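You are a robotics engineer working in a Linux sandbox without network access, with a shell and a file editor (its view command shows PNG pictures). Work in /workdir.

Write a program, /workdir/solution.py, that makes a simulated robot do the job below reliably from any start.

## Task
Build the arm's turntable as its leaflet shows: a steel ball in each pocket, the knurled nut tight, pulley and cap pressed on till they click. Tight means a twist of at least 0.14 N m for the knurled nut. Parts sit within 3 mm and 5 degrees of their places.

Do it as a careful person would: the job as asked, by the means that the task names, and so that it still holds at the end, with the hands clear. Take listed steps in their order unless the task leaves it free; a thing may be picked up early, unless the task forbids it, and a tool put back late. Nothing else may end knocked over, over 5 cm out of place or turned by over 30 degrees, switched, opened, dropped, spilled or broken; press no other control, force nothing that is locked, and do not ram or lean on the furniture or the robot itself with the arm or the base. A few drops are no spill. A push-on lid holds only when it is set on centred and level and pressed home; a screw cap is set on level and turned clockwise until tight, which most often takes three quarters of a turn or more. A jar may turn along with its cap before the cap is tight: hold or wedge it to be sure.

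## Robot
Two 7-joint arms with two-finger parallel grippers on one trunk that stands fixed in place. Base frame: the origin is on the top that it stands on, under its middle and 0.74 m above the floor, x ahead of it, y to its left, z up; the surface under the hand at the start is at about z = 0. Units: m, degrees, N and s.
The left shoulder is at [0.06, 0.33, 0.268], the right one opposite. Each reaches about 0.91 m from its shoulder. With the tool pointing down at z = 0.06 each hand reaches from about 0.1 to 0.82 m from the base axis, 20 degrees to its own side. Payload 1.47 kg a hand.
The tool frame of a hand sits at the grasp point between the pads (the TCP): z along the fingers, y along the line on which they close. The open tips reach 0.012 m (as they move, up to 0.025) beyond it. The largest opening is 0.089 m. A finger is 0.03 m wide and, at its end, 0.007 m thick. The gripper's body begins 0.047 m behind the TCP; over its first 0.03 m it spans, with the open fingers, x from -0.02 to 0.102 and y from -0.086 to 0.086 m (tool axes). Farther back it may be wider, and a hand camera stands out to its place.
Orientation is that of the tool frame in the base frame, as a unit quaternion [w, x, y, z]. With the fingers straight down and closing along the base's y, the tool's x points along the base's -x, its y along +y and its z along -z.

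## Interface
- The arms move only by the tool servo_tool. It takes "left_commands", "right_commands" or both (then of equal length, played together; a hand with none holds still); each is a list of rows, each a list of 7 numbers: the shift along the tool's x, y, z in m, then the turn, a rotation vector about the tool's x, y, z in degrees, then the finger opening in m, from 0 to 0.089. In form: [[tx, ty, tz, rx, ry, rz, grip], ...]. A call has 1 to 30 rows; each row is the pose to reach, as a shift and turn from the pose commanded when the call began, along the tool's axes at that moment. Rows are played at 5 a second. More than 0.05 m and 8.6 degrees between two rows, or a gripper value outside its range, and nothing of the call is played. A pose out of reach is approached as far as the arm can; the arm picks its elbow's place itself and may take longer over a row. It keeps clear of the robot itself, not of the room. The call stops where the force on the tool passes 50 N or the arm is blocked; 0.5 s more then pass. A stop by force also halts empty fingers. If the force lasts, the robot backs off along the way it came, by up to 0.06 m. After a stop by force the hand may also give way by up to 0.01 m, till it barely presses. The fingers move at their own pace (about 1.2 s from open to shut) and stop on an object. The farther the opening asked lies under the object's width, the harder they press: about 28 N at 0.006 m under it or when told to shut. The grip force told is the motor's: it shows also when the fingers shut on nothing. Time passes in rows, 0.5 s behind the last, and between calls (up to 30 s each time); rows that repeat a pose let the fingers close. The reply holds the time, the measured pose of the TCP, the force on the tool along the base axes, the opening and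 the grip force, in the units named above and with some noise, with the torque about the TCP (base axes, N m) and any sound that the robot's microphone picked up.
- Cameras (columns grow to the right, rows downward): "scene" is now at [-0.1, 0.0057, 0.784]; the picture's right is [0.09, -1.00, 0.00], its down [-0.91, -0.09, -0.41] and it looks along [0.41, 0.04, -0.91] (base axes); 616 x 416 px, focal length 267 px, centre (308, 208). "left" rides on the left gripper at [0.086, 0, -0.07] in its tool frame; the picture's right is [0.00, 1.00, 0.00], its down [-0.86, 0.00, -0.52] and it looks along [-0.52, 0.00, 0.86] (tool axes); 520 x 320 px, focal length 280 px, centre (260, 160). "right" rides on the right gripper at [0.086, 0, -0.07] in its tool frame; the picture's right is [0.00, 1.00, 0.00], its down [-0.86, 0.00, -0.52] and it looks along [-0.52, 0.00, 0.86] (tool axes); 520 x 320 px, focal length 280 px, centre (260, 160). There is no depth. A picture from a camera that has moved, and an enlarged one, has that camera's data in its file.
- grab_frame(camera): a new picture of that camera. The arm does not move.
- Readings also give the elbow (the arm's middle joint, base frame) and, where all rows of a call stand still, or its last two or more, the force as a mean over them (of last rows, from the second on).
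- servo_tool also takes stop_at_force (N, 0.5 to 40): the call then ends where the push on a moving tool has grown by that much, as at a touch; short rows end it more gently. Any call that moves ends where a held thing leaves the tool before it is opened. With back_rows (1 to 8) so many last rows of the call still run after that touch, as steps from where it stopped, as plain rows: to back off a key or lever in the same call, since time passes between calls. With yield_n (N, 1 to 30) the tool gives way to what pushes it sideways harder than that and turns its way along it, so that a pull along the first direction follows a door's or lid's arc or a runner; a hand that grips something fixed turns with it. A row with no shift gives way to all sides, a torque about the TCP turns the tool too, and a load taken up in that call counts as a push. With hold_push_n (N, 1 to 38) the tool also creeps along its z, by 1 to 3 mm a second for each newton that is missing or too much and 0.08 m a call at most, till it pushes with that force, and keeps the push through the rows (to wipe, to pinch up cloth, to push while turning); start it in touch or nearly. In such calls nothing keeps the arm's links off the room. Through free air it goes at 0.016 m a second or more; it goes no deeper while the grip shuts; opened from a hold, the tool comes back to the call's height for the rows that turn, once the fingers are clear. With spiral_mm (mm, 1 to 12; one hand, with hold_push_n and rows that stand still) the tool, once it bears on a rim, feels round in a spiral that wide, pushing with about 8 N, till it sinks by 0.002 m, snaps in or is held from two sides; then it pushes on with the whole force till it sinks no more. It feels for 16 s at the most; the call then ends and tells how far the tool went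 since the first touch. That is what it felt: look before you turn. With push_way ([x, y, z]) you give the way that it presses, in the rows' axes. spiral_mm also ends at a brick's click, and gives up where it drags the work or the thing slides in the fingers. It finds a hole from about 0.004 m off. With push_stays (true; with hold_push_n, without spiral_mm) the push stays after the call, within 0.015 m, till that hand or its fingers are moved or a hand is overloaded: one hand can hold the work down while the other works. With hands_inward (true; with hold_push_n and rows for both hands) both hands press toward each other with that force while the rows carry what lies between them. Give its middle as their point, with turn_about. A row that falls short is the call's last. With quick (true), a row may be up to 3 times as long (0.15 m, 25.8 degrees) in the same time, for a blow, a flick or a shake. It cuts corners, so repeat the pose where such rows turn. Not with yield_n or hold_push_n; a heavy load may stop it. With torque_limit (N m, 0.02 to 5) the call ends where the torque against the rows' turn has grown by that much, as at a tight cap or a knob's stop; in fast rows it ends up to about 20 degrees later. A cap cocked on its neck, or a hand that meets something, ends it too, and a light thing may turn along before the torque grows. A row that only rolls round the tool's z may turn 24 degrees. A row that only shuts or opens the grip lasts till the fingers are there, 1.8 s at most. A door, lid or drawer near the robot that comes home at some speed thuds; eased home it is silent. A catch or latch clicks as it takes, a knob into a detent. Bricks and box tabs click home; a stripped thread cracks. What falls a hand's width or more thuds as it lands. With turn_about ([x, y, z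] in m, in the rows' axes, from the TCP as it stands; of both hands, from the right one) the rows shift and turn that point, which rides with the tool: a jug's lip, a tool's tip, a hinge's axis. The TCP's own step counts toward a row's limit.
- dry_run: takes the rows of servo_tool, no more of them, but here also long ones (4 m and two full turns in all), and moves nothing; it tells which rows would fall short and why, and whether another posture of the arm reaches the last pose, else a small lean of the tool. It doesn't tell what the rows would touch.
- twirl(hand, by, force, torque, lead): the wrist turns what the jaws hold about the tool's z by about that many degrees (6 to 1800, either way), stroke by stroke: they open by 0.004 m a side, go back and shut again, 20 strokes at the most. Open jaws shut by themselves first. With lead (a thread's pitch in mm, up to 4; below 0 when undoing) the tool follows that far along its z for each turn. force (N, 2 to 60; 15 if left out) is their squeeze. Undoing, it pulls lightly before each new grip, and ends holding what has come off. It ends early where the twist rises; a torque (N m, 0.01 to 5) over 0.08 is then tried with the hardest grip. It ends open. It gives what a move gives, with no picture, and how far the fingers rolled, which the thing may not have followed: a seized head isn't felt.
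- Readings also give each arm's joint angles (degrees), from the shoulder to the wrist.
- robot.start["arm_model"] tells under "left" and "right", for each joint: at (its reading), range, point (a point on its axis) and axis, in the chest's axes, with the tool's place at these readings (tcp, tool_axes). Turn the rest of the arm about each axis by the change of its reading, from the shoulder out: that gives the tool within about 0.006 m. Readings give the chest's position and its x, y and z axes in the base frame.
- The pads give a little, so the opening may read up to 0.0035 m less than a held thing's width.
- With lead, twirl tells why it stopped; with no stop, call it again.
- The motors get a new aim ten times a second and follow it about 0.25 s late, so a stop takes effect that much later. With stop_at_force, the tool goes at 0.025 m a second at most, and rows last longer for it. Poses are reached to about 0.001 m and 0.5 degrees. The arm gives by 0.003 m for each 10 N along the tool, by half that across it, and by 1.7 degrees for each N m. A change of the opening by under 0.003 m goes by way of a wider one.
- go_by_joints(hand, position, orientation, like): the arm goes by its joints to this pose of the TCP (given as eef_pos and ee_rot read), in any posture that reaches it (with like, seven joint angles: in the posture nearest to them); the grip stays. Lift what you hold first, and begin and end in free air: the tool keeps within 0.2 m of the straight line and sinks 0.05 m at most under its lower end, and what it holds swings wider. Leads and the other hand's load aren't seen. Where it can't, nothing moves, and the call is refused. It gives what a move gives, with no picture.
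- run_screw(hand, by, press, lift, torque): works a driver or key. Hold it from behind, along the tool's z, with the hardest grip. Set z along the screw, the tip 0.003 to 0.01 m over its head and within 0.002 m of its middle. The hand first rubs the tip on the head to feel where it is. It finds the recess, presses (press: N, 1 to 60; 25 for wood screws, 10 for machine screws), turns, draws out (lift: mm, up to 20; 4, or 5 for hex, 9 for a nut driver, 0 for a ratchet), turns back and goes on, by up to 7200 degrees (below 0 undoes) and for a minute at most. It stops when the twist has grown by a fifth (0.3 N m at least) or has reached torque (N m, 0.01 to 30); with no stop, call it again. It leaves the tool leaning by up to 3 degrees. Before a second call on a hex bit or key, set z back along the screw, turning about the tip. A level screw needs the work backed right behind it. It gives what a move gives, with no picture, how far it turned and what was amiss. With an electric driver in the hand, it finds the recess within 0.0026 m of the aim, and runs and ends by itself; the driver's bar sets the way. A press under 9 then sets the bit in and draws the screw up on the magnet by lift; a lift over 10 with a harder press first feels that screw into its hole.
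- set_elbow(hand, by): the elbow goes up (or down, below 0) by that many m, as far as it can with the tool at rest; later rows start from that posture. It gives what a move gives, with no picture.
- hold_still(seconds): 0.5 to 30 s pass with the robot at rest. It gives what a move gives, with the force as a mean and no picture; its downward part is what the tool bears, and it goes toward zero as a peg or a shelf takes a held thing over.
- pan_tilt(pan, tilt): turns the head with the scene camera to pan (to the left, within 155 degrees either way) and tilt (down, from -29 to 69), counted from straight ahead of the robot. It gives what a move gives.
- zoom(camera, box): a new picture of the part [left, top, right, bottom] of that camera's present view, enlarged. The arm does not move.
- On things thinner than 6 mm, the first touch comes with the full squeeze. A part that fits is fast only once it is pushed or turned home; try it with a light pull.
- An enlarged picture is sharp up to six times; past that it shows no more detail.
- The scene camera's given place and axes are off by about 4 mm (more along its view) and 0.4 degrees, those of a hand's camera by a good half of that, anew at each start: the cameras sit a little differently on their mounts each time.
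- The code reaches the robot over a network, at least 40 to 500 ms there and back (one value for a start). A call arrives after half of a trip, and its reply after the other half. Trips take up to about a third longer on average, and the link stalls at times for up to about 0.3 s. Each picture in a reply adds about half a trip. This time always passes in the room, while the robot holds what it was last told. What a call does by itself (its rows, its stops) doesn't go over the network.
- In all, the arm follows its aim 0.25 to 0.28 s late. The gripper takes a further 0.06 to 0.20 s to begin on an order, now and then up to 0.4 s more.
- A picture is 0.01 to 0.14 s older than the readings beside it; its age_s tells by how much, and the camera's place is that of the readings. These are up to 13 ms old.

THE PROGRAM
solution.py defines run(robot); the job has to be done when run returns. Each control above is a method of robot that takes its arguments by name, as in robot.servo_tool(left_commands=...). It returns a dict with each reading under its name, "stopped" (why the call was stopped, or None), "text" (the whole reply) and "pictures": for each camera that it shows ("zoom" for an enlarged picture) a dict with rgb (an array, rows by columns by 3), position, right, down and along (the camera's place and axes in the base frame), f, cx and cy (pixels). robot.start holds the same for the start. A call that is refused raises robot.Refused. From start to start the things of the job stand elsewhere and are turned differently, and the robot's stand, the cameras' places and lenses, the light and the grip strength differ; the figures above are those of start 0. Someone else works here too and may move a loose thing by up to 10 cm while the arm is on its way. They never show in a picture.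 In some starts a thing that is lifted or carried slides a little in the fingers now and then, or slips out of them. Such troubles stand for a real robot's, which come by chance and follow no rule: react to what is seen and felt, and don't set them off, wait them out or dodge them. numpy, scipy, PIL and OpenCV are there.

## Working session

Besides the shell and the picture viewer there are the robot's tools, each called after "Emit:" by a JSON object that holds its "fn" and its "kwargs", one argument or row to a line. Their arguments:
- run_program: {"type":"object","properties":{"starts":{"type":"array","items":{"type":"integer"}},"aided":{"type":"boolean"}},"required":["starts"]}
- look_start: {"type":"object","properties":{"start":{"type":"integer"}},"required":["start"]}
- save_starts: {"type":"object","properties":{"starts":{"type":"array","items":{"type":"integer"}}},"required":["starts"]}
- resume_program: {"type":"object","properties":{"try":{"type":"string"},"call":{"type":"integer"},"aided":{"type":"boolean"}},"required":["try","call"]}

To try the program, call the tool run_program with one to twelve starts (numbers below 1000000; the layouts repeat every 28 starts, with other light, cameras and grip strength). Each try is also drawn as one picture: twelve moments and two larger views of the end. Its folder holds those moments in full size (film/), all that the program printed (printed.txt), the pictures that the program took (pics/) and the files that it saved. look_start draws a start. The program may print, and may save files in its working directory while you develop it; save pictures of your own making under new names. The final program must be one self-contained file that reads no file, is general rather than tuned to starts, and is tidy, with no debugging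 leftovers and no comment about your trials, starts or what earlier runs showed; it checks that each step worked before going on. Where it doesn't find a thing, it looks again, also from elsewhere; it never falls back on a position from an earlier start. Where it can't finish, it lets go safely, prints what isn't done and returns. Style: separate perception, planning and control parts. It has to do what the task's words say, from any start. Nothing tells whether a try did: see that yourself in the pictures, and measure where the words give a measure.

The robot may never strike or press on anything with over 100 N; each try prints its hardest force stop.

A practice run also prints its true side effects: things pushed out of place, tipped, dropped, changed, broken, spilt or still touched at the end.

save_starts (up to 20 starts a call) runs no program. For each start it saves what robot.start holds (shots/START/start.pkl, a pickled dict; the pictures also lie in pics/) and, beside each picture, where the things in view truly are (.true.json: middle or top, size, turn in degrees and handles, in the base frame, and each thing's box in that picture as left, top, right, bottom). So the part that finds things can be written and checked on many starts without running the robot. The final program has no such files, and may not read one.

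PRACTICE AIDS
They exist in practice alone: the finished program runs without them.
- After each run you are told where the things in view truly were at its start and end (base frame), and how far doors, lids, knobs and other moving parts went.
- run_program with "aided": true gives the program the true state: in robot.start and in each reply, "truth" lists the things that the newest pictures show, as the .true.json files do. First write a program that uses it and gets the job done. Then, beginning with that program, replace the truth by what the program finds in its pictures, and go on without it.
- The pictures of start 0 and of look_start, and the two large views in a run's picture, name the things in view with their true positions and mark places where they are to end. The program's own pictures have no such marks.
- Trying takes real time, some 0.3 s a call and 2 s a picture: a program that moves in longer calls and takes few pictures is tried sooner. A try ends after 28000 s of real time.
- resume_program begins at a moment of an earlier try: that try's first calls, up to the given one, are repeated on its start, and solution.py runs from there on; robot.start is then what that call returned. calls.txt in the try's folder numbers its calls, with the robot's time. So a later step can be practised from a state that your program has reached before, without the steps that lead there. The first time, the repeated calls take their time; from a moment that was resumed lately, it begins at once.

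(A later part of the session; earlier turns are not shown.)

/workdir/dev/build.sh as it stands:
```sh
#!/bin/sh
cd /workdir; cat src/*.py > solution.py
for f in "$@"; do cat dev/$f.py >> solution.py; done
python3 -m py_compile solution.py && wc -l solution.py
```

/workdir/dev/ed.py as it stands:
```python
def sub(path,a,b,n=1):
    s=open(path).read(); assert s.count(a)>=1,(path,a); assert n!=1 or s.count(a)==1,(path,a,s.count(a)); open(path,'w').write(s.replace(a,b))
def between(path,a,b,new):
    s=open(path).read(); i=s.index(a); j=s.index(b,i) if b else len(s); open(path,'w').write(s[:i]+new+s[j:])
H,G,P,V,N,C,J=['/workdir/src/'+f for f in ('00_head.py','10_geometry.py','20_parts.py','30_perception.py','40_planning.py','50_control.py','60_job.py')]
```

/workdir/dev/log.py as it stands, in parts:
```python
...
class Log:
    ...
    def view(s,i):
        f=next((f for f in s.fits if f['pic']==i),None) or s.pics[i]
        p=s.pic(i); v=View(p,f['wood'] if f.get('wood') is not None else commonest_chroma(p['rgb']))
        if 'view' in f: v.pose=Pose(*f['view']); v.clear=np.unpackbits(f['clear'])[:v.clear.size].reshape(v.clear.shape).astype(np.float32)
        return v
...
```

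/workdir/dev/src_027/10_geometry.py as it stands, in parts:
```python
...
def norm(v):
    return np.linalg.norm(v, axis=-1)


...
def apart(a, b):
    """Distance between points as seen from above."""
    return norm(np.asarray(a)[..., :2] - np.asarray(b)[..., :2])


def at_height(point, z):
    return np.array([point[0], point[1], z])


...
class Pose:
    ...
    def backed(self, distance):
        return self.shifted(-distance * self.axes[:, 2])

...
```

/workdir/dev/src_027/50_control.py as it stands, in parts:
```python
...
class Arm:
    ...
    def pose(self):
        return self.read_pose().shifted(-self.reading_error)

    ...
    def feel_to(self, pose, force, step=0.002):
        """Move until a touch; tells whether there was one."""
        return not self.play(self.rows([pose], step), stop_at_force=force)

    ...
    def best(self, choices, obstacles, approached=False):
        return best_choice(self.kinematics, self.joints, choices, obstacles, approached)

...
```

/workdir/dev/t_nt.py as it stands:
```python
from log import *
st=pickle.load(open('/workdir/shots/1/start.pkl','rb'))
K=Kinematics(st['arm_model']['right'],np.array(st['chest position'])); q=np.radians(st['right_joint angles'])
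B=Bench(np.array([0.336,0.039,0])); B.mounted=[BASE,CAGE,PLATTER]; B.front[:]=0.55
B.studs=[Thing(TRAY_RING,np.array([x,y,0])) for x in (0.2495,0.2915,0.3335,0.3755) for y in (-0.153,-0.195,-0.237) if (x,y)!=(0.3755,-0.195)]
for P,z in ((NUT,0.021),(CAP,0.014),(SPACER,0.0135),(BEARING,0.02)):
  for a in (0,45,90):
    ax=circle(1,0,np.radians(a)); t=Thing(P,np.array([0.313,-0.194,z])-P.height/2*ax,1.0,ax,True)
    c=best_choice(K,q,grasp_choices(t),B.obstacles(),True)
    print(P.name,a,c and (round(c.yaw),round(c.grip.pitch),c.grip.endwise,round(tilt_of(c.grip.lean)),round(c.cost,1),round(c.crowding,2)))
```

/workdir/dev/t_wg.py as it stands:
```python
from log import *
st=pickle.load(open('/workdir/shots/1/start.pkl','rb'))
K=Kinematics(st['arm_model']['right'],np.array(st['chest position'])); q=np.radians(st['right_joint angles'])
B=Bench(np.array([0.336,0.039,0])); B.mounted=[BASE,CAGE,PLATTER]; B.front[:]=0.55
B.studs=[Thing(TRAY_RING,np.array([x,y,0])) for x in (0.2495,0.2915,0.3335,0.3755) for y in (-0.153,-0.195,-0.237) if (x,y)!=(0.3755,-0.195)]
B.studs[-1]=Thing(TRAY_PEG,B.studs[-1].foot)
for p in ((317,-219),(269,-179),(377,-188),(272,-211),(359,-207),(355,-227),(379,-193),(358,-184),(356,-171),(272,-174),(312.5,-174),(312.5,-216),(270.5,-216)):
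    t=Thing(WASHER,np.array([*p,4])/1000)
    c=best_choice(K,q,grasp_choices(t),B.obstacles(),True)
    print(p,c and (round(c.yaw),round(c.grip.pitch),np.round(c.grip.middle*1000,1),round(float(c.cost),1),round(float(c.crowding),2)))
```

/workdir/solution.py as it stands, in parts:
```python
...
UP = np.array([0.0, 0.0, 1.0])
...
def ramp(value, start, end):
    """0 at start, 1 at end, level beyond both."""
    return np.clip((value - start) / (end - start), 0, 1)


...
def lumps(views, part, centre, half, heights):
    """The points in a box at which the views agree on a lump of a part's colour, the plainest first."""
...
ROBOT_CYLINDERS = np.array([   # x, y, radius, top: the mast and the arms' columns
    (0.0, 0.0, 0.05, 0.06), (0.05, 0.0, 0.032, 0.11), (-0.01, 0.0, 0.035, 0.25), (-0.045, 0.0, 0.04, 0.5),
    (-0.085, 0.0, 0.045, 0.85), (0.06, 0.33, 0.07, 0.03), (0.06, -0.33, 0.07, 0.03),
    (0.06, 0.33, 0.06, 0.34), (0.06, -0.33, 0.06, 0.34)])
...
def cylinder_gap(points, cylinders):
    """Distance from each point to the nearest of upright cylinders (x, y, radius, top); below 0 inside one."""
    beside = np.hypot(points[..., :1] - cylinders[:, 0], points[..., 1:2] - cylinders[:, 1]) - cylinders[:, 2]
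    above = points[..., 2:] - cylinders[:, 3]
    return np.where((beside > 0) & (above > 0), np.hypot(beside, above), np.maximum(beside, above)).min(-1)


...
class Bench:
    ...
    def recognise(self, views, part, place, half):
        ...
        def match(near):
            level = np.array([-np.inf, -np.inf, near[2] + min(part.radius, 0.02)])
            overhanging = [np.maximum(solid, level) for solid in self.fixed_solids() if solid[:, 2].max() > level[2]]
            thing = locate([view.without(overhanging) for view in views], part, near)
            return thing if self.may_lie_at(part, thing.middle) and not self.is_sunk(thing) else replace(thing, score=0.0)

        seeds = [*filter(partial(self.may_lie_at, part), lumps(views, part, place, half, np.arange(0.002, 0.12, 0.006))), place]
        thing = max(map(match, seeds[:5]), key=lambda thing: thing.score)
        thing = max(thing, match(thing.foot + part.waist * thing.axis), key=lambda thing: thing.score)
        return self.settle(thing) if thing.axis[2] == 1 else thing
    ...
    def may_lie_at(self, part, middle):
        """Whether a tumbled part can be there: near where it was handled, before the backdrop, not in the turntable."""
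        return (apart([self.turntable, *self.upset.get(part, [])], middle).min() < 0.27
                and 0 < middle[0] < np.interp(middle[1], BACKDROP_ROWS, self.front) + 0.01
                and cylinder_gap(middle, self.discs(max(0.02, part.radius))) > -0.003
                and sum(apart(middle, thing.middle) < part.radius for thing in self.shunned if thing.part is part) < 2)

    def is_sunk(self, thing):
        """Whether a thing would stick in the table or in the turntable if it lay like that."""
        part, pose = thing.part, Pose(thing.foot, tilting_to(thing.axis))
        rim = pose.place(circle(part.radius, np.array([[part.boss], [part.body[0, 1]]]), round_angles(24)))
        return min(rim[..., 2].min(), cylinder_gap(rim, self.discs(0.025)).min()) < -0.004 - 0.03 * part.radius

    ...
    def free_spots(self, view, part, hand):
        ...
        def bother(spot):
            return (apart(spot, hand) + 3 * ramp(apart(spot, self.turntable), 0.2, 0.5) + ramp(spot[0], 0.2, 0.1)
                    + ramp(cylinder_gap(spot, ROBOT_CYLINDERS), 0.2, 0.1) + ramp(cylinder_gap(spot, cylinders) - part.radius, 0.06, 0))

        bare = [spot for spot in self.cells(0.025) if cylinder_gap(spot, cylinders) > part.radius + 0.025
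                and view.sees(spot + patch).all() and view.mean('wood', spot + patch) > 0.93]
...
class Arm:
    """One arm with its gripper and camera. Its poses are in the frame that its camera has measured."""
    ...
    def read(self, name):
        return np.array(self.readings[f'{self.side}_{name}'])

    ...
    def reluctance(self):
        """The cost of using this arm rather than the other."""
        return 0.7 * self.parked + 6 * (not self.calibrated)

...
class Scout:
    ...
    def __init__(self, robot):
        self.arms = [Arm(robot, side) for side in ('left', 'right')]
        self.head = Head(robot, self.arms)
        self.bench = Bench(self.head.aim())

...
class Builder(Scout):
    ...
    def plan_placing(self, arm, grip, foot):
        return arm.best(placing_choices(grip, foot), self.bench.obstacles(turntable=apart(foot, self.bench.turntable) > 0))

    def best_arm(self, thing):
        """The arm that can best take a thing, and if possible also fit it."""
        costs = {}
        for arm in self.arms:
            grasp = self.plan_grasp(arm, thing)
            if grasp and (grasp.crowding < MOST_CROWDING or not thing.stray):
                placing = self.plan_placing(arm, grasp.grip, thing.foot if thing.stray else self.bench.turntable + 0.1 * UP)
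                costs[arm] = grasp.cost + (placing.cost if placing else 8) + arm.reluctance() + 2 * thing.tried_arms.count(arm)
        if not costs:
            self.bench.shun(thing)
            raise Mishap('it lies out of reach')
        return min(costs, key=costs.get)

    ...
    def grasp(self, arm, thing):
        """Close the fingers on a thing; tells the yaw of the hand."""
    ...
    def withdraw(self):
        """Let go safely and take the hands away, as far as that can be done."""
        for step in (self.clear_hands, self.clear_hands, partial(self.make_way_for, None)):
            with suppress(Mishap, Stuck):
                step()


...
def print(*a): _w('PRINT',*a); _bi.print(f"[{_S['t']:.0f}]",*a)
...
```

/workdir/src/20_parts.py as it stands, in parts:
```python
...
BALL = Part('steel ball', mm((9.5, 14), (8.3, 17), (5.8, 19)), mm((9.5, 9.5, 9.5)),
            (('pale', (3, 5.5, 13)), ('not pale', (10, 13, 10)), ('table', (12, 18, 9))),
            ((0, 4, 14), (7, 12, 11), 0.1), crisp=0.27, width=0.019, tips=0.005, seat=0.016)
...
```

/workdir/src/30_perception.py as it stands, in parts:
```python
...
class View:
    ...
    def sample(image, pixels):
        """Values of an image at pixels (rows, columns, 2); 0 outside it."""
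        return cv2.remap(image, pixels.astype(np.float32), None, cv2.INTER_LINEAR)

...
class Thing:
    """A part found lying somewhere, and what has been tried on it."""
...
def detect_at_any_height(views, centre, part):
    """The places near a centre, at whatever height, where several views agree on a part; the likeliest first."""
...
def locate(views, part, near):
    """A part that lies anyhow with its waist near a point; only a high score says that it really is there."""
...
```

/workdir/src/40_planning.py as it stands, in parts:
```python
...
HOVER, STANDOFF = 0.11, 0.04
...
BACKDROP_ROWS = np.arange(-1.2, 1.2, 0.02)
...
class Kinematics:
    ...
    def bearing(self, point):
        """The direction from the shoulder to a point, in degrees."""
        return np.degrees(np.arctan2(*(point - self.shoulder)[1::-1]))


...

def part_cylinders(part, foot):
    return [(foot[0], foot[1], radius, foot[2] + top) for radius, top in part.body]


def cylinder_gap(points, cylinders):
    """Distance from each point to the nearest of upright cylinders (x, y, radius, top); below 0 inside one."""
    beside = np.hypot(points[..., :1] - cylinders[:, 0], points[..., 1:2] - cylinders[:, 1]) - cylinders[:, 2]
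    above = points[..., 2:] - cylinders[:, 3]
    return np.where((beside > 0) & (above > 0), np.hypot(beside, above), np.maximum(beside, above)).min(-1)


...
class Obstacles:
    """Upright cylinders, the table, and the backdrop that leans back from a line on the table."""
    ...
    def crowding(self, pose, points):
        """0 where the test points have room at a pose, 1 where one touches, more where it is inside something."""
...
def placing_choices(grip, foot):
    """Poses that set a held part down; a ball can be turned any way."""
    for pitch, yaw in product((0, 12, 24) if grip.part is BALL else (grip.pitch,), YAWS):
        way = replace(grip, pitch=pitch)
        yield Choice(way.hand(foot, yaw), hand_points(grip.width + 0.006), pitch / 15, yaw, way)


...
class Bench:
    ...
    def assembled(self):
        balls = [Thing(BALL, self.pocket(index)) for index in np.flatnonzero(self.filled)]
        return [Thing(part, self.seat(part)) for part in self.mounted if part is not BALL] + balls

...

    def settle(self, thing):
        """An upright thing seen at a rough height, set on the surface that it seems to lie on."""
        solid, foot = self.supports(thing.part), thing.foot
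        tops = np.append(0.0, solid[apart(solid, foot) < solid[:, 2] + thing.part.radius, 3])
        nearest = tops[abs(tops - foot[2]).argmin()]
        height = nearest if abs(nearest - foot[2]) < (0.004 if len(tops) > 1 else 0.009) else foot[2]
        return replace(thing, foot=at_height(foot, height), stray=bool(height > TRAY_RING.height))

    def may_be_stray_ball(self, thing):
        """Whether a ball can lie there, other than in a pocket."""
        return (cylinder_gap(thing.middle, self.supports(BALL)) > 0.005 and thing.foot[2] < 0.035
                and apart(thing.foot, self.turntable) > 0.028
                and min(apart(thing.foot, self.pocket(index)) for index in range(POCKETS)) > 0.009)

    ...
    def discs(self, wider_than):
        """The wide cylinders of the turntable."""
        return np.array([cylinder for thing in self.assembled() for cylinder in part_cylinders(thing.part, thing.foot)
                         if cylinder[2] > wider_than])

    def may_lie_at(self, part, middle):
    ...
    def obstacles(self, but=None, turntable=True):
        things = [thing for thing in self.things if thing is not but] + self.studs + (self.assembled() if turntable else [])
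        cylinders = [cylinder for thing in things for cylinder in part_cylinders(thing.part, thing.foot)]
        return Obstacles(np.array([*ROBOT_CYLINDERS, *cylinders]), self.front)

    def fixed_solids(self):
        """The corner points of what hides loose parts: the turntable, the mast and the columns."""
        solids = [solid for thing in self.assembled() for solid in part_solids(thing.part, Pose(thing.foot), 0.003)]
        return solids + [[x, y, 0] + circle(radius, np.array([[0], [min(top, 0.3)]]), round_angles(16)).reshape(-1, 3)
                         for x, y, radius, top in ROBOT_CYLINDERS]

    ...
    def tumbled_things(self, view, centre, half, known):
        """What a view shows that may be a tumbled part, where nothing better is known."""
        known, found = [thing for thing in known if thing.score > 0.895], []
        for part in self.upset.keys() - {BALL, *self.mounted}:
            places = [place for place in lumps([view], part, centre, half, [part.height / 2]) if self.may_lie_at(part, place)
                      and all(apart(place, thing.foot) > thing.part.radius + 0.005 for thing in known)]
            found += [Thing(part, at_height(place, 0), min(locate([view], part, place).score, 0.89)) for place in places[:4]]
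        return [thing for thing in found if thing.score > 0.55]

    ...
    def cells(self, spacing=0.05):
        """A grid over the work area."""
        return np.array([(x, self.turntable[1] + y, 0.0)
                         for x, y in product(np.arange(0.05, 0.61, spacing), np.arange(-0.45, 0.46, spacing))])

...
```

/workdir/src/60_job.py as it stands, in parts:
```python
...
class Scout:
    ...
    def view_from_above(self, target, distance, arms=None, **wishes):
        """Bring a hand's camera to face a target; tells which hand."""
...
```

```bash
cd /workdir/dev; cat > e.py <<'E'
from ed import *
sub(N,"""            return thing if self.may_lie_at(part, thing.middle) and not self.is_sunk(thing) else replace(thing, score=0.0)

        seeds = [*filter(partial(self.may_lie_at, part), lumps(views, part, place, half, np.arange(0.002, 0.12, 0.006))), place]
        thing = max(map(match, seeds[:5]), key=lambda thing: thing.score)
""","""            possible = self.may_lie_at(part, thing.middle) and not self.is_sunk(thing)
            return thing if possible else replace(thing, score=0.0)

        seeds = lumps(views, part, place, half, np.arange(0.002, 0.12, 0.006))
        seeds = [seed for seed in seeds if self.may_lie_at(part, seed)] + [place]
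        thing = max(map(match, seeds[:5]), key=lambda thing: thing.score)
""")
sub(N,"""                    + ramp(cylinder_gap(spot, ROBOT_CYLINDERS), 0.2, 0.1) + ramp(cylinder_gap(spot, cylinders) - part.radius, 0.06, 0))
""","""                    + ramp(cylinder_gap(spot, ROBOT_CYLINDERS), 0.2, 0.1)
                    + ramp(cylinder_gap(spot, cylinders) - part.radius, 0.06, 0))
""")
sub(J,"""                placing = self.plan_placing(arm, grasp.grip, thing.foot if thing.stray else self.bench.turntable + 0.1 * UP)
                costs[arm] = grasp.cost + (placing.cost if placing else 8) + arm.reluctance() + 2 * thing.tried_arms.count(arm)
""","""                goal = thing.foot if thing.stray else self.bench.turntable + 0.1 * UP
                placing = self.plan_placing(arm, grasp.grip, goal)
                costs[arm] = (grasp.cost + (placing.cost if placing else 8) + arm.reluctance()
                              + 2 * thing.tried_arms.count(arm))
""")
sub(J,"            with suppress(Mishap, Stuck):\n                step()","            with suppress(Mishap, Stuck, self.robot.Refused):\n                step()")
sub(J,"""        self.arms = [Arm(robot, side) for side in ('left', 'right')]
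""","""        self.robot, self.arms = robot, [Arm(robot, side) for side in ('left', 'right')]
""")
E
python3 e.py; ./build.sh; awk 'length>120{print FILENAME": "FNR": "length": "$0}' ../src/*.py; cat > unused.py <<'E'
import ast,re,collections
s=open('/workdir/solution.py').read(); T=ast.parse(s)
names=collections.Counter(re.findall(r'[A-Za-z_]\w*',s))
for n in ast.walk(T):
    if isinstance(n,(ast.FunctionDef,ast.ClassDef)) and names[n.name]<2: print('def',n.name)
    if isinstance(n,ast.alias) and names[n.asname or n.name]<2: print('import',n.name)
    if isinstance(n,ast.Name) and isinstance(n.ctx,ast.Store) and names[n.id]<2: print('var',n.id)
    if isinstance(n,ast.Attribute) and isinstance(n.ctx,ast.Store) and names[n.attr]<2: print('attr',n.attr)
    if isinstance(n,ast.FunctionDef):
        used={m.id for m in ast.walk(n) if isinstance(m,ast.Name) and isinstance(m.ctx,ast.Load)}
        for m in ast.walk(n):
            if isinstance(m,ast.Name) and isinstance(m.ctx,ast.Store) and m.id not in used and m.id!='_': print('local',n.name,m.id)
        for a in n.args.args:
            if a.arg not in used and a.arg!='self': print('arg',n.name,a.arg)
E
python3 unused.py
```

```text
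2096 solution.py
../src/20_parts.py: 64: 121:                (('red', (9.7, 11.7, 9.3)), ('not red', (0, 7, 9.3)), ('not red', (14, 17, 9.3)), ('table', (19, 25, 5))),
../src/30_perception.py: 134: 122:         self.points = np.stack(np.meshgrid(centre[0] + ticks, centre[1] + ticks, [centre[2]], indexing='ij'), -1)[:, :, 0]
../src/30_perception.py: 244: 124:         profile = 0.5 * view.sample(view.colours[part.hue], lines)[..., None] if part.hue else view.sample(view.logs, lines)
../src/30_perception.py: 272: 121:     """Slide a part's outline sideways onto the picture's edges: the best pose, and how well it agrees (0 to about 1)."""
../src/30_perception.py: 361: 122:         for values, pixels, weights in ((agreement, rim, norm(ahead - rim)), (view.sample(colour, inside), inside, areas),
../src/30_perception.py: 423: 122:     """From views of the base's white ring: the camera's error on its mount, the base's foot, and the misfit in pixels."""
../src/40_planning.py: 224: 122:     ways += [(side * pitch, side * corner, cost) for pitch, cost in ((12, 0.9), (21, 1.4), (30, 2.2)) for side in (1, -1)]
../src/40_planning.py: 289: 125:         elif approached and any(obstacles.crowding(choice.pose.backed(by), choice.points) > 0.8 for by in (STANDOFF, HOVER)):
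../src/40_planning.py: 402: 122:         others = self.assembled() + self.studs + [other for other in self.things if other.belief > 0.8 and not other.stray
../src/40_planning.py: 472: 124:         things = [thing for thing in self.things if thing is not but] + self.studs + (self.assembled() if turntable else [])
../src/40_planning.py: 511: 125:             places = [place for place in lumps([view], part, centre, half, [part.height / 2]) if self.may_lie_at(part, place)
../src/40_planning.py: 513: 125:             found += [Thing(part, at_height(place, 0), min(locate([view], part, place).score, 0.89)) for place in places[:4]]
../src/40_planning.py: 550: 123:         unseen *= (apart(cells, self.turntable) > 0.08) * (cells[:, 0] < np.interp(cells[:, 1], BACKDROP_ROWS, self.front))
../src/60_job.py: 134: 125:                 self.view_from_above(place, 0.24, [arm], wished_yaw=arm.kinematics.bearing(place) + turn, wished_pitch=pitch)
../src/60_job.py: 168: 122:         found = list(filter(bench.may_be_stray_ball, detect_at_any_height(views, middle, part))) if len(views) > 1 else []
../src/60_job.py: 246: 123:         return arm.best(placing_choices(grip, foot), self.bench.obstacles(turntable=apart(foot, self.bench.turntable) > 0))
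../src/60_job.py: 294: 122:             bench.things, thing.score = known, expected + 0.05   # the outline shows, so it is glare that hides the colour
../src/60_job.py: 324: 121:         met = arm.feel_to(goal, 3) and norm(arm.pose.position - choice.pose.position) > (0.006 if thing.stray else 0.003)
def run
def __matmul__
```

```bash
cd /workdir/dev; cat > e.py <<'E'
from ed import *
sub(P,"""(('red', (9.7, 11.7, 9.3)), ('not red', (0, 7, 9.3)), ('not red', (14, 17, 9.3)), ('table', (19, 25, 5))),
""","""(('red', (9.7, 11.7, 9.3)), ('not red', (0, 7, 9.3)), ('not red', (14, 17, 9.3)),
                ('table', (19, 25, 5))),
""")
sub(V,"""        self.points = np.stack(np.meshgrid(centre[0] + ticks, centre[1] + ticks, [centre[2]], indexing='ij'), -1)[:, :, 0]
""","""        self.points = centre + np.stack(np.meshgrid(ticks, ticks, [0.0], indexing='ij'), -1)[:, :, 0]
""")
sub(V,"""        profile = 0.5 * view.sample(view.colours[part.hue], lines)[..., None] if part.hue else view.sample(view.logs, lines)
""","""        profile = np.atleast_3d(view.sample(0.5 * view.colours[part.hue] if part.hue else view.logs, lines))
""")
sub(V,"""onto the picture's edges: the best pose, and how well it agrees (0 to about 1).""","""onto the picture's edges: the best pose, and how well it agrees (about 0 to 1).""".replace('and how well it agrees (about 0 to 1)','and its support (0 to about 1)'))
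sub(V,"""        for values, pixels, weights in ((agreement, rim, norm(ahead - rim)), (view.sample(colour, inside), inside, areas),
""","""        for values, pixels, weights in ((agreement, rim, norm(ahead - rim)),
                                        (view.sample(colour, inside), inside, areas),
""")
sub(V,"From views of the base's white ring: the camera's error on its mount, the base's foot, and the misfit in pixels.","From views of the base's white ring: the camera's mounting error, the base's foot, and the misfit in pixels.")
sub(N,"""    ways += [(side * pitch, side * corner, cost) for pitch, cost in ((12, 0.9), (21, 1.4), (30, 2.2)) for side in (1, -1)]
""","""    ways += [(side * pitch, side * corner, cost)
             for pitch, cost in ((12, 0.9), (21, 1.4), (30, 2.2)) for side in (1, -1)]
""")
sub(N,"""        elif approached and any(obstacles.crowding(choice.pose.backed(by), choice.points) > 0.8 for by in (STANDOFF, HOVER)):
""","""        elif approached and any(obstacles.crowding(choice.pose.backed(by), choice.points) > 0.8
                                for by in (STANDOFF, HOVER)):
""")
between(N,"        others = self.assembled() + self.studs + [other","    def settle(",'''        loose = [other for other in self.things
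                 if other.belief > 0.8 and not other.stray and (other.part is not part or part is BALL)]
        cylinders = thing_cylinders(self.assembled() + self.studs + loose)
        return np.array([cylinder for cylinder in cylinders if part.radius < 0.02 or cylinder[2] > 0.06])

''')
between(N,"def part_cylinders(","def cylinder_gap",'''def thing_cylinders(things):
    """The cylinders (x, y, radius, top) that enclose upright things."""
    return [(*thing.foot[:2], radius, thing.foot[2] + top) for thing in things for radius, top in thing.part.body]


''')
sub(N,"""        return np.array([cylinder for thing in self.assembled() for cylinder in part_cylinders(thing.part, thing.foot)
                         if cylinder[2] > wider_than])
""","""        return np.array([cylinder for cylinder in thing_cylinders(self.assembled()) if cylinder[2] > wider_than])
""")
between(N,"        things = [thing for thing in self.things if thing is not but] + self.studs","    def fixed_solids",'''        loose = [thing for thing in self.things if thing is not but]
        cylinders = thing_cylinders(loose + self.studs + (self.assembled() if turntable else []))
        return Obstacles(np.array([*ROBOT_CYLINDERS, *cylinders]), self.front)

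''')
between(N,"            places = [place for place in lumps([view], part","        return [thing for thing in found if thing.score > 0.55]",'''            places = [place for place in lumps([view], part, centre, half, [part.height / 2])
                      if self.may_lie_at(part, place)
                      and all(apart(place, thing.foot) > thing.part.radius + 0.005 for thing in known)]
            found += [Thing(part, at_height(place, 0), min(locate([view], part, place).score, 0.89))
                      for place in places[:4]]
''')
sub(N,"""        unseen *= (apart(cells, self.turntable) > 0.08) * (cells[:, 0] < np.interp(cells[:, 1], BACKDROP_ROWS, self.front))
        unseen *= ramp(apart(cells, self.turntable), 0.7, 0.3)
""","""        unseen *= cells[:, 0] < np.interp(cells[:, 1], BACKDROP_ROWS, self.front)
        unseen *= (apart(cells, self.turntable) > 0.08) * ramp(apart(cells, self.turntable), 0.7, 0.3)
""")
sub(J,"""                self.view_from_above(place, 0.24, [arm], wished_yaw=arm.kinematics.bearing(place) + turn, wished_pitch=pitch)
                yield arm
""","""                yaw = arm.kinematics.bearing(place) + turn
                yield self.view_from_above(place, 0.24, [arm], wished_yaw=yaw, wished_pitch=pitch)
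""")
sub(J,"""        found = list(filter(bench.may_be_stray_ball, detect_at_any_height(views, middle, part))) if len(views) > 1 else []
""","""        seen = detect_at_any_height(views, middle, part) if len(views) > 1 else []
        found = [thing for thing in seen if bench.may_be_stray_ball(thing)]
""")
sub(J,"""        return arm.best(placing_choices(grip, foot), self.bench.obstacles(turntable=apart(foot, self.bench.turntable) > 0))
""","""        off_the_spindle = apart(foot, self.bench.turntable) > 0
        return arm.best(placing_choices(grip, foot), self.bench.obstacles(turntable=off_the_spindle))
""")
sub(J,"""            bench.things, thing.score = known, expected + 0.05   # the outline shows, so it is glare that hides the colour
""","""            bench.things, thing.score = known, expected + 0.05   # its outline shows where glare hides its colour
""")
sub(J,"""        met = arm.feel_to(goal, 3) and norm(arm.pose.position - choice.pose.position) > (0.006 if thing.stray else 0.003)
""","""        tolerance = 0.006 if thing.stray else 0.003
        met = arm.feel_to(goal, 3) and norm(arm.pose.position - choice.pose.position) > tolerance
""")
E
python3 e.py; grep -n part_cylinders ../src/*.py trace.py; ./build.sh; awk 'length>120{print FILENAME": "FNR": "length": "$0}' ../src/*.py; python3 unused.py; python3 t_wg.py | head -3; python3 t_nt.py | head -2; ./build.sh trace
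```

```text
2105 solution.py
def run
def __matmul__
(317, -219) (180, 21, array([13.3,  0. , 23.2]), 4.4, 0.34)
(269, -179) (0, -21, array([-13.3,   0. ,  23.2]), 5.4, 0.74)
(377, -188) (300, 0, array([ 0. ,  0. , 23.1]), 2.2, 0.0)
knurled nut 0 (180, -55, False, 35, np.float64(0.8), 0.0)
knurled nut 45 (225, -55, False, 35, np.float64(0.6), 0.0)
2203 solution.py
```

Emit:
{"fn": "run_program", "kwargs": {
  "starts": [169,201,176,177,180,181,178,171],
  "aided": true
}}

```text
start 169: the program ran to its end; ended at 899 s after 430 calls; force stops 0; side effects: none; picture: runs/032_start169/film.png
truly, at the start (base frame, m): turntable base middle [0.336, 0.039, 0.046], turned 167.0 degrees; ball cage middle [0.266, 0.234, 0.009], turned 164.0 degrees; steel ball middle [0.16, -0.091, 0.01], turned -53.0 degrees; steel ball middle [0.093, -0.112, 0.01], turned -37.0 degrees; steel ball middle [0.238, -0.291, 0.01], turned -16.0 degrees; steel ball middle [0.448, -0.222, 0.01], turned -39.0 degrees; steel ball middle [0.171, 0.018, 0.01], turned -14.0 degrees; steel ball middle [0.51, -0.154, 0.01], turned -83.0 degrees; steel ball middle [0.188, -0.28, 0.01], turned 42.0 degrees; steel ball middle [0.222, 0.033, 0.01], turned 60.0 degrees; steel ball middle [0.213, -0.098, 0.01], turned -6.0 degrees; steel ball middle [0.432, -0.128, 0.01], turned 25.0 degrees; platter middle [0.554, 0.224, 0.014], turned 157.0 degrees; sealed bearing middle [0.417, -0.303, 0.005], turned 49.0 degrees; nylon spacer middle [0.251, -0.071, 0.007], turned -3.0 degrees; brass washer middle [0.317, -0.219, 0.006], turned -85.0 degrees
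truly, at the end (base frame, m): turntable base middle [0.336, 0.039, 0.046], turned 167.0 degrees; ball cage middle [0.336, 0.039, 0.025], turned -164.0 degrees; steel ball middle [0.365, -0.004, 0.025], turned -143.0 degrees; steel ball middle [0.287, 0.025, 0.025], turned -21.0 degrees; steel ball middle [0.333, -0.012, 0.025], turned 60.0 degrees; steel ball middle [0.369, 0.079, 0.025], turned 23.0 degrees; platter middle [0.336, 0.039, 0.049], turned 170.0 degrees; sealed bearing middle [0.335, 0.039, 0.062], turned 77.0 degrees; nylon spacer middle [0.335, 0.039, 0.074], turned 10.0 degrees; toothed pulley middle [0.336, 0.039, 0.05], turned -144.0 degrees; knurled nut middle [0.336, 0.039, 0.096], turned -140.0 degrees; encoder cap middle [0.336, 0.039, 0.106], turned 145.0 degrees; terminal block middle [0.32, 0.42, 0.011], turned -90.0 degrees; terminal block middle [0.392, 0.42, 0.011], turned -90.0 degrees; red fuse middle [0.308, 0.355, 0.019], turned -90.0 degrees; yellow fuse middle [0.25, 0.355, 0.019], turned -90.0 degrees
[72] ball cage: its outline does not show where it should
[893] The turntable is built.

start 201: the program ran to its end; ended at 1093 s after 470 calls; force stops 0; side effects: none; picture: runs/032_start201/film.png
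truly, at the start (base frame, m): turntable base middle [0.224, -0.016, 0.046], turned 61.0 degrees; ball cage middle [0.222, 0.17, 0.009], turned 84.0 degrees; steel ball middle [0.145, -0.166, 0.01], turned 113.0 degrees; steel ball middle [0.282, -0.295, 0.01], turned -134.0 degrees; steel ball middle [0.355, -0.168, 0.014], turned -81.0 degrees; steel ball middle [0.478, -0.146, 0.01], turned -32.0 degrees; steel ball middle [0.407, -0.282, 0.01], turned -117.0 degrees; steel ball middle [0.084, -0.13, 0.01], turned -38.0 degrees; steel ball middle [0.451, -0.092, 0.01], turned 141.0 degrees; steel ball middle [0.411, 0.135, 0.01], turned -81.0 degrees; steel ball middle [0.395, -0.385, 0.01], turned -76.0 degrees; steel ball middle [0.495, -0.022, 0.01], turned 65.0 degrees; platter middle [0.567, 0.23, 0.014], turned -77.0 degrees; sealed bearing middle [0.318, -0.352, 0.005], turned -67.0 degrees; nylon spacer middle [0.48, 0.116, 0.007], turned -106.0 degrees; brass washer middle [0.269, -0.179, 0.006], turned -126.0 degrees
truly, at the end (base frame, m): turntable base middle [0.224, -0.016, 0.046], turned 61.0 degrees; ball cage middle [0.224, -0.016, 0.025], turned 53.0 degrees; steel ball middle [0.223, -0.068, 0.025], turned -53.0 degrees; steel ball middle [0.223, 0.037, 0.025], turned -90.0 degrees; steel ball middle [0.174, 0.0, 0.025], turned -29.0 degrees; steel ball middle [0.194, 0.026, 0.025], turned -125.0 degrees; steel ball middle [0.253, -0.06, 0.025], turned -30.0 degrees; steel ball middle [0.274, 0.0, 0.025], turned -23.0 degrees; platter middle [0.223, -0.016, 0.049], turned -99.0 degrees; sealed bearing middle [0.224, -0.016, 0.062], turned 32.0 degrees; nylon spacer middle [0.224, -0.016, 0.074], turned -151.0 degrees; brass washer middle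 [0.223, -0.016, 0.082], turned -160.0 degrees; toothed pulley middle [0.223, -0.016, 0.05], turned -18.0 degrees; knurled nut middle [0.224, -0.016, 0.096], turned -33.0 degrees; encoder cap middle [0.224, -0.016, 0.106], turned -109.0 degrees; terminal block middle [0.32, 0.42, 0.011], turned -90.0 degrees
[527] platter: it slid in the fingers
[674] bearing: the right arm was stopped in row 28 (right hand): the held thing left the tool; the commanded pose is now the measured one
[1086] The turntable is built.

start 176: the program ran to its end; ended at 876 s after 417 calls; force stops 0; side effects: none; picture: runs/032_start176/film.png
truly, at the start (base frame, m): turntable base middle [0.235, -0.037, 0.046], turned -179.0 degrees; ball cage middle [0.232, 0.149, 0.009], turned -174.0 degrees; steel ball middle [0.357, 0.017, 0.01], turned 78.0 degrees; steel ball middle [0.459, -0.029, 0.01], turned -36.0 degrees; steel ball middle [0.376, -0.031, 0.01], turned -86.0 degrees; steel ball middle [0.372, 0.109, 0.01], turned 108.0 degrees; steel ball middle [0.341, -0.174, 0.014], turned -135.0 degrees; steel ball middle [0.383, -0.091, 0.01], turned -178.0 degrees; steel ball middle [0.471, -0.254, 0.01], turned 3.0 degrees; steel ball middle [0.271, -0.347, 0.01], turned -139.0 degrees; steel ball middle [0.48, -0.107, 0.01], turned 150.0 degrees; steel ball middle [0.425, 0.127, 0.01], turned -4.0 degrees; platter middle [0.54, 0.207, 0.014], turned -109.0 degrees; sealed bearing middle [0.161, -0.17, 0.005], turned -35.0 degrees; nylon spacer middle [0.201, -0.301, 0.007], turned -155.0 degrees; brass washer middle [0.272, -0.211, 0.007], turned -87.0 degrees
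truly, at the end (base frame, m): turntable base middle [0.235, -0.037, 0.046], turned -179.0 degrees; ball cage middle [0.236, -0.037, 0.025], turned 138.0 degrees; steel ball middle [0.282, -0.01, 0.026], turned 69.0 degrees; steel ball middle [0.226, 0.015, 0.026], turned -35.0 degrees; steel ball middle [0.275, -0.072, 0.025], turned -105.0 degrees; steel ball middle [0.19, -0.063, 0.025], turned 71.0 degrees; steel ball middle [0.246, -0.087, 0.025], turned -139.0 degrees; steel ball middle [0.184, -0.03, 0.025], turned -141.0 degrees; steel ball middle [0.258, 0.011, 0.025], turned -152.0 degrees; platter middle [0.235, -0.037, 0.049], turned -44.0 degrees; sealed bearing middle [0.235, -0.037, 0.062], turned -48.0 degrees; nylon spacer middle [0.235, -0.037, 0.074], turned -123.0 degrees; brass washer middle [0.235, -0.037, 0.082], turned -96.0 degrees; toothed pulley middle [0.235, -0.037, 0.05], turned 15.0 degrees; knurled nut middle [0.235, -0.037, 0.096], turned 63.0 degrees; encoder cap middle [0.235, -0.037, 0.106], turned -114.0 degrees
[871] The turntable is built.

start 177: the program ran to its end; ended at 1048 s after 478 calls; force stops 0; side effects: none; picture: runs/032_start177/film.png
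truly, at the start (base frame, m): turntable base middle [0.326, -0.032, 0.046], turned -92.0 degrees; ball cage middle [0.25, 0.171, 0.009], turned 171.0 degrees; steel ball middle [0.324, -0.167, 0.014], turned -54.0 degrees; steel ball middle [0.499, -0.004, 0.01], turned 20.0 degrees; steel ball middle [0.437, -0.145, 0.01], turned 73.0 degrees; steel ball middle [0.485, -0.168, 0.01], turned 74.0 degrees; platter middle [0.52, 0.242, 0.014], turned -11.0 degrees; sealed bearing middle [0.484, -0.318, 0.005], turned -140.0 degrees; nylon spacer middle [0.45, -0.062, 0.007], turned -163.0 degrees; brass washer middle [0.272, -0.174, 0.006], turned -90.0 degrees; toothed pulley middle [0.482, 0.069, 0.007], turned -8.0 degrees; knurled nut middle [0.379, -0.329, 0.011], turned -106.0 degrees; encoder cap middle [0.512, -0.105, 0.007], turned 18.0 degrees; blue fuse middle [0.366, 0.355, 0.019], turned -90.0 degrees; thumb nut middle [0.448, 0.355, 0.007], turned -90.0 degrees; red fuse middle [0.308, 0.355, 0.019], turned -90.0 degrees
truly, at the end (base frame, m): turntable base middle [0.326, -0.032, 0.046], turned -92.0 degrees; ball cage middle [0.327, -0.032, 0.025], turned -161.0 degrees; steel ball middle [0.359, -0.072, 0.025], turned 7.0 degrees; steel ball middle [0.325, 0.02, 0.025], turned -9.0 degrees; steel ball middle [0.277, -0.017, 0.025], turned 14.0 degrees; steel ball middle [0.328, -0.085, 0.025], turned 100.0 degrees; platter middle [0.326, -0.032, 0.049], turned -38.0 degrees; sealed bearing middle [0.327, -0.032, 0.062], turned -35.0 degrees; nylon spacer middle [0.326, -0.032, 0.074], turned 166.0 degrees; brass washer middle [0.327, -0.032, 0.082], turned -105.0 degrees; toothed pulley middle [0.326, -0.032, 0.05], turned -38.0 degrees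; knurled nut middle [0.326, -0.032, 0.096], turned 120.0 degrees; encoder cap middle [0.326, -0.032, 0.106], turned 32.0 degrees; terminal block middle [0.32, 0.42, 0.011], turned -90.0 degrees; terminal block middle [0.392, 0.42, 0.011], turned -90.0 degrees; red fuse middle [0.308, 0.355, 0.019], turned -90.0 degrees
[89] ball cage: it did not come up with the hand
[547] platter: the right arm was stopped in row 10 (right hand): the held thing left the tool; the commanded pose is now the measured one
[1041] The turntable is built.

start 180: the program ran to its end; ended at 969 s after 476 calls; force stops 0; side effects: none; picture: runs/032_start180/film.png
truly, at the start (base frame, m): turntable base middle [0.32, -0.029, 0.046], turned -95.0 degrees; ball cage middle [0.203, 0.167, 0.009], turned 31.0 degrees; steel ball middle [0.184, -0.294, 0.01], turned 65.0 degrees; steel ball middle [0.457, -0.23, 0.01], turned 148.0 degrees; steel ball middle [0.233, -0.372, 0.01], turned -13.0 degrees; steel ball middle [0.437, -0.087, 0.01], turned -150.0 degrees; steel ball middle [0.208, 0.009, 0.01], turned 94.0 degrees; steel ball middle [0.151, -0.223, 0.01], turned 8.0 degrees; steel ball middle [0.313, -0.177, 0.014], turned 147.0 degrees; steel ball middle [0.2, -0.082, 0.01], turned 17.0 degrees; steel ball middle [0.293, -0.308, 0.01], turned 87.0 degrees; platter middle [0.618, 0.203, 0.014], turned 111.0 degrees; sealed bearing middle [0.489, -0.05, 0.005], turned -136.0 degrees; nylon spacer middle [0.51, -0.335, 0.007], turned -153.0 degrees; brass washer middle [0.359, -0.207, 0.007], turned -113.0 degrees; toothed pulley middle [0.367, 0.13, 0.007], turned 73.0 degrees
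truly, at the end (base frame, m): turntable base middle [0.32, -0.029, 0.046], turned -95.0 degrees; ball cage middle [0.32, -0.03, 0.025], turned -21.0 degrees; steel ball middle [0.273, -0.011, 0.025], turned -92.0 degrees; steel ball middle [0.349, -0.075, 0.025], turned 180.0 degrees; steel ball middle [0.317, -0.082, 0.025], turned 21.0 degrees; steel ball middle [0.287, -0.071, 0.025], turned 161.0 degrees; platter middle [0.321, -0.029, 0.049], turned 35.0 degrees; sealed bearing middle [0.321, -0.03, 0.062], turned -110.0 degrees; nylon spacer middle [0.321, -0.029, 0.074], turned -112.0 degrees; brass washer middle [0.32, -0.03, 0.082], turned -83.0 degrees; toothed pulley middle [0.321, -0.029, 0.05], turned 42.0 degrees; knurled nut middle [0.32, -0.029, 0.096], turned -166.0 degrees; encoder cap middle [0.32, -0.029, 0.106], turned 37.0 degrees; terminal block middle [0.32, 0.42, 0.011], turned -90.0 degrees; terminal block middle [0.392, 0.42, 0.011], turned -90.0 degrees; red fuse middle [0.308, 0.355, 0.019], turned -90.0 degrees
[78] ball cage: its outline does not show where it should
[116] ball cage: it slid in the fingers
[964] The turntable is built.

start 181: the program ran to its end; ended at 1173 s after 482 calls; force stops 0; side effects: none; picture: runs/032_start181/film.png
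truly, at the start (base frame, m): turntable base middle [0.313, 0.005, 0.046], turned -91.0 degrees; ball cage middle [0.168, 0.209, 0.009], turned -86.0 degrees; steel ball middle [0.224, 0.109, 0.01], turned 108.0 degrees; steel ball middle [0.169, -0.212, 0.01], turned 180.0 degrees; steel ball middle [0.318, 0.118, 0.01], turned 21.0 degrees; steel ball middle [0.403, -0.285, 0.01], turned -116.0 degrees; steel ball middle [0.223, -0.115, 0.01], turned 174.0 degrees; steel ball middle [0.123, -0.139, 0.01], turned 121.0 degrees; steel ball middle [0.32, -0.098, 0.01], turned 40.0 degrees; steel ball middle [0.456, 0.074, 0.01], turned -9.0 degrees; steel ball middle [0.118, 0.023, 0.01], turned -110.0 degrees; steel ball middle [0.347, -0.301, 0.01], turned -28.0 degrees; platter middle [0.513, 0.226, 0.014], turned -142.0 degrees; sealed bearing middle [0.498, -0.131, 0.005], turned 84.0 degrees; nylon spacer middle [0.437, -0.128, 0.007], turned 31.0 degrees; brass washer middle [0.355, -0.227, 0.007], turned -74.0 degrees
truly, at the end (base frame, m): turntable base middle [0.313, 0.005, 0.046], turned -91.0 degrees; ball cage middle [0.312, 0.005, 0.025], turned -69.0 degrees; steel ball middle [0.295, 0.055, 0.025], turned 148.0 degrees; steel ball middle [0.353, 0.039, 0.025], turned 21.0 degrees; steel ball middle [0.299, -0.044, 0.025], turned -170.0 degrees; steel ball middle [0.355, -0.023, 0.025], turned 57.0 degrees; steel ball middle [0.261, 0.002, 0.025], turned -41.0 degrees; steel ball middle [0.332, -0.043, 0.025], turned 47.0 degrees; platter middle [0.313, 0.005, 0.049], turned -146.0 degrees; sealed bearing middle [0.313, 0.005, 0.062], turned 85.0 degrees; nylon spacer middle [0.313, 0.005, 0.074], turned 98.0 degrees; brass washer middle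 [0.312, 0.005, 0.082], turned -65.0 degrees; toothed pulley middle [0.313, 0.005, 0.05], turned 148.0 degrees; knurled nut middle [0.313, 0.005, 0.096], turned 133.0 degrees; encoder cap middle [0.313, 0.005, 0.106], turned -134.0 degrees; terminal block middle [0.32, 0.42, 0.011], turned -90.0 degrees
[736] washer: the right arm was stopped in row 10 (right hand): the held thing left the tool; the commanded pose is now the measured one
[1052] encoder cap: its outline does not show where it should
[1097] encoder cap: it slid in the fingers
[1165] The turntable is built.

start 178: the program ran to its end; ended at 959 s after 454 calls; force stops 0; side effects: none; picture: runs/032_start178/film.png
truly, at the start (base frame, m): turntable base middle [0.314, -0.408, 0.046], turned -90.0 degrees; ball cage middle [0.236, -0.185, 0.009], turned -136.0 degrees; steel ball middle [0.436, -0.641, 0.01], turned -24.0 degrees; steel ball middle [0.097, -0.527, 0.01], turned 137.0 degrees; steel ball middle [0.478, -0.445, 0.01], turned -17.0 degrees; steel ball middle [0.426, -0.469, 0.01], turned -124.0 degrees; steel ball middle [0.115, -0.691, 0.01], turned 33.0 degrees; steel ball middle [0.277, -0.742, 0.01], turned -124.0 degrees; steel ball middle [0.501, -0.535, 0.01], turned -171.0 degrees; steel ball middle [0.507, -0.602, 0.01], turned 152.0 degrees; steel ball middle [0.316, -0.563, 0.014], turned -21.0 degrees; steel ball middle [0.337, -0.726, 0.01], turned 167.0 degrees; platter middle [0.449, -0.183, 0.014], turned 133.0 degrees; sealed bearing middle [0.207, -0.363, 0.005], turned -166.0 degrees; nylon spacer middle [0.471, -0.492, 0.007], turned -1.0 degrees; brass washer middle [0.349, -0.612, 0.007], turned -89.0 degrees
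truly, at the end (base frame, m): turntable base middle [0.314, -0.408, 0.046], turned -90.0 degrees; ball cage middle [0.314, -0.408, 0.025], turned 164.0 degrees; steel ball middle [0.346, -0.447, 0.025], turned 13.0 degrees; steel ball middle [0.362, -0.39, 0.025], turned -108.0 degrees; platter middle [0.314, -0.408, 0.049], turned 72.0 degrees; sealed bearing middle [0.315, -0.408, 0.062], turned -138.0 degrees; nylon spacer middle [0.314, -0.407, 0.074], turned 0.0 degrees; toothed pulley middle [0.314, -0.408, 0.05], turned -13.0 degrees; knurled nut middle [0.314, -0.408, 0.096], turned -52.0 degrees; encoder cap middle [0.314, -0.408, 0.106], turned 57.0 degrees; pleated filter middle [0.368, 0.555, 0.012], turned -90.0 degrees; head body middle [0.338, 0.672, 0.047], turned -90.0 degrees; light ring middle [0.458, 0.635, 0.006], turned -90.0 degrees
[954] The turntable is built.

start 171: the program ran to its end; ended at 1139 s after 493 calls; force stops 0; side effects: none; picture: runs/032_start171/film.png
truly, at the start (base frame, m): turntable base middle [0.191, -0.017, 0.046], turned -3.0 degrees; ball cage middle [0.28, 0.211, 0.009], turned 19.0 degrees; steel ball middle [0.374, 0.043, 0.01], turned -69.0 degrees; steel ball middle [0.33, 0.023, 0.01], turned 12.0 degrees; steel ball middle [0.292, -0.029, 0.01], turned -145.0 degrees; platter middle [0.458, 0.199, 0.014], turned -86.0 degrees; sealed bearing middle [0.494, -0.035, 0.005], turned 80.0 degrees; nylon spacer middle [0.343, -0.043, 0.007], turned -53.0 degrees; brass washer middle [0.358, -0.184, 0.006], turned -84.0 degrees; toothed pulley middle [0.418, -0.062, 0.007], turned 46.0 degrees; knurled nut middle [0.478, -0.226, 0.011], turned -115.0 degrees; encoder cap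 middle [0.433, -0.141, 0.007], turned -173.0 degrees; turntable leaflet middle [0.632, -0.115, 0.133], turned -89.0 degrees; blue fuse middle [0.366, 0.355, 0.019], turned -90.0 degrees; red fuse middle [0.308, 0.355, 0.019], turned -90.0 degrees; thumb nut middle [0.448, 0.355, 0.007], turned -90.0 degrees
truly, at the end (base frame, m): turntable base middle [0.191, -0.017, 0.046], turned -3.0 degrees; ball cage middle [0.19, -0.016, 0.025], turned 19.0 degrees; steel ball middle [0.24, 0.002, 0.025], turned -10.0 degrees; steel ball middle [0.22, 0.026, 0.025], turned 59.0 degrees; steel ball middle [0.159, 0.026, 0.025], turned 146.0 degrees; steel ball middle [0.189, 0.036, 0.025], turned -33.0 degrees; steel ball middle [0.241, -0.032, 0.025], turned -144.0 degrees; steel ball middle [0.14, -0.032, 0.025], turned 152.0 degrees; platter middle [0.19, -0.016, 0.049], turned -40.0 degrees; sealed bearing middle [0.19, -0.016, 0.062], turned 117.0 degrees; nylon spacer middle [0.19, -0.016, 0.074], turned -60.0 degrees; brass washer middle [0.191, -0.017, 0.082], turned -62.0 degrees; toothed pulley middle [0.19, -0.016, 0.05], turned 77.0 degrees; knurled nut middle [0.191, -0.017, 0.096], turned 47.0 degrees; encoder cap middle [0.191, -0.017, 0.106], turned -113.0 degrees; terminal block middle [0.32, 0.42, 0.011], turned -90.0 degrees
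[649] bearing: it slid in the fingers
[770] washer: its outline does not show where it should
[797] washer: it did not come up with the hand
[1133] The turntable is built.
```

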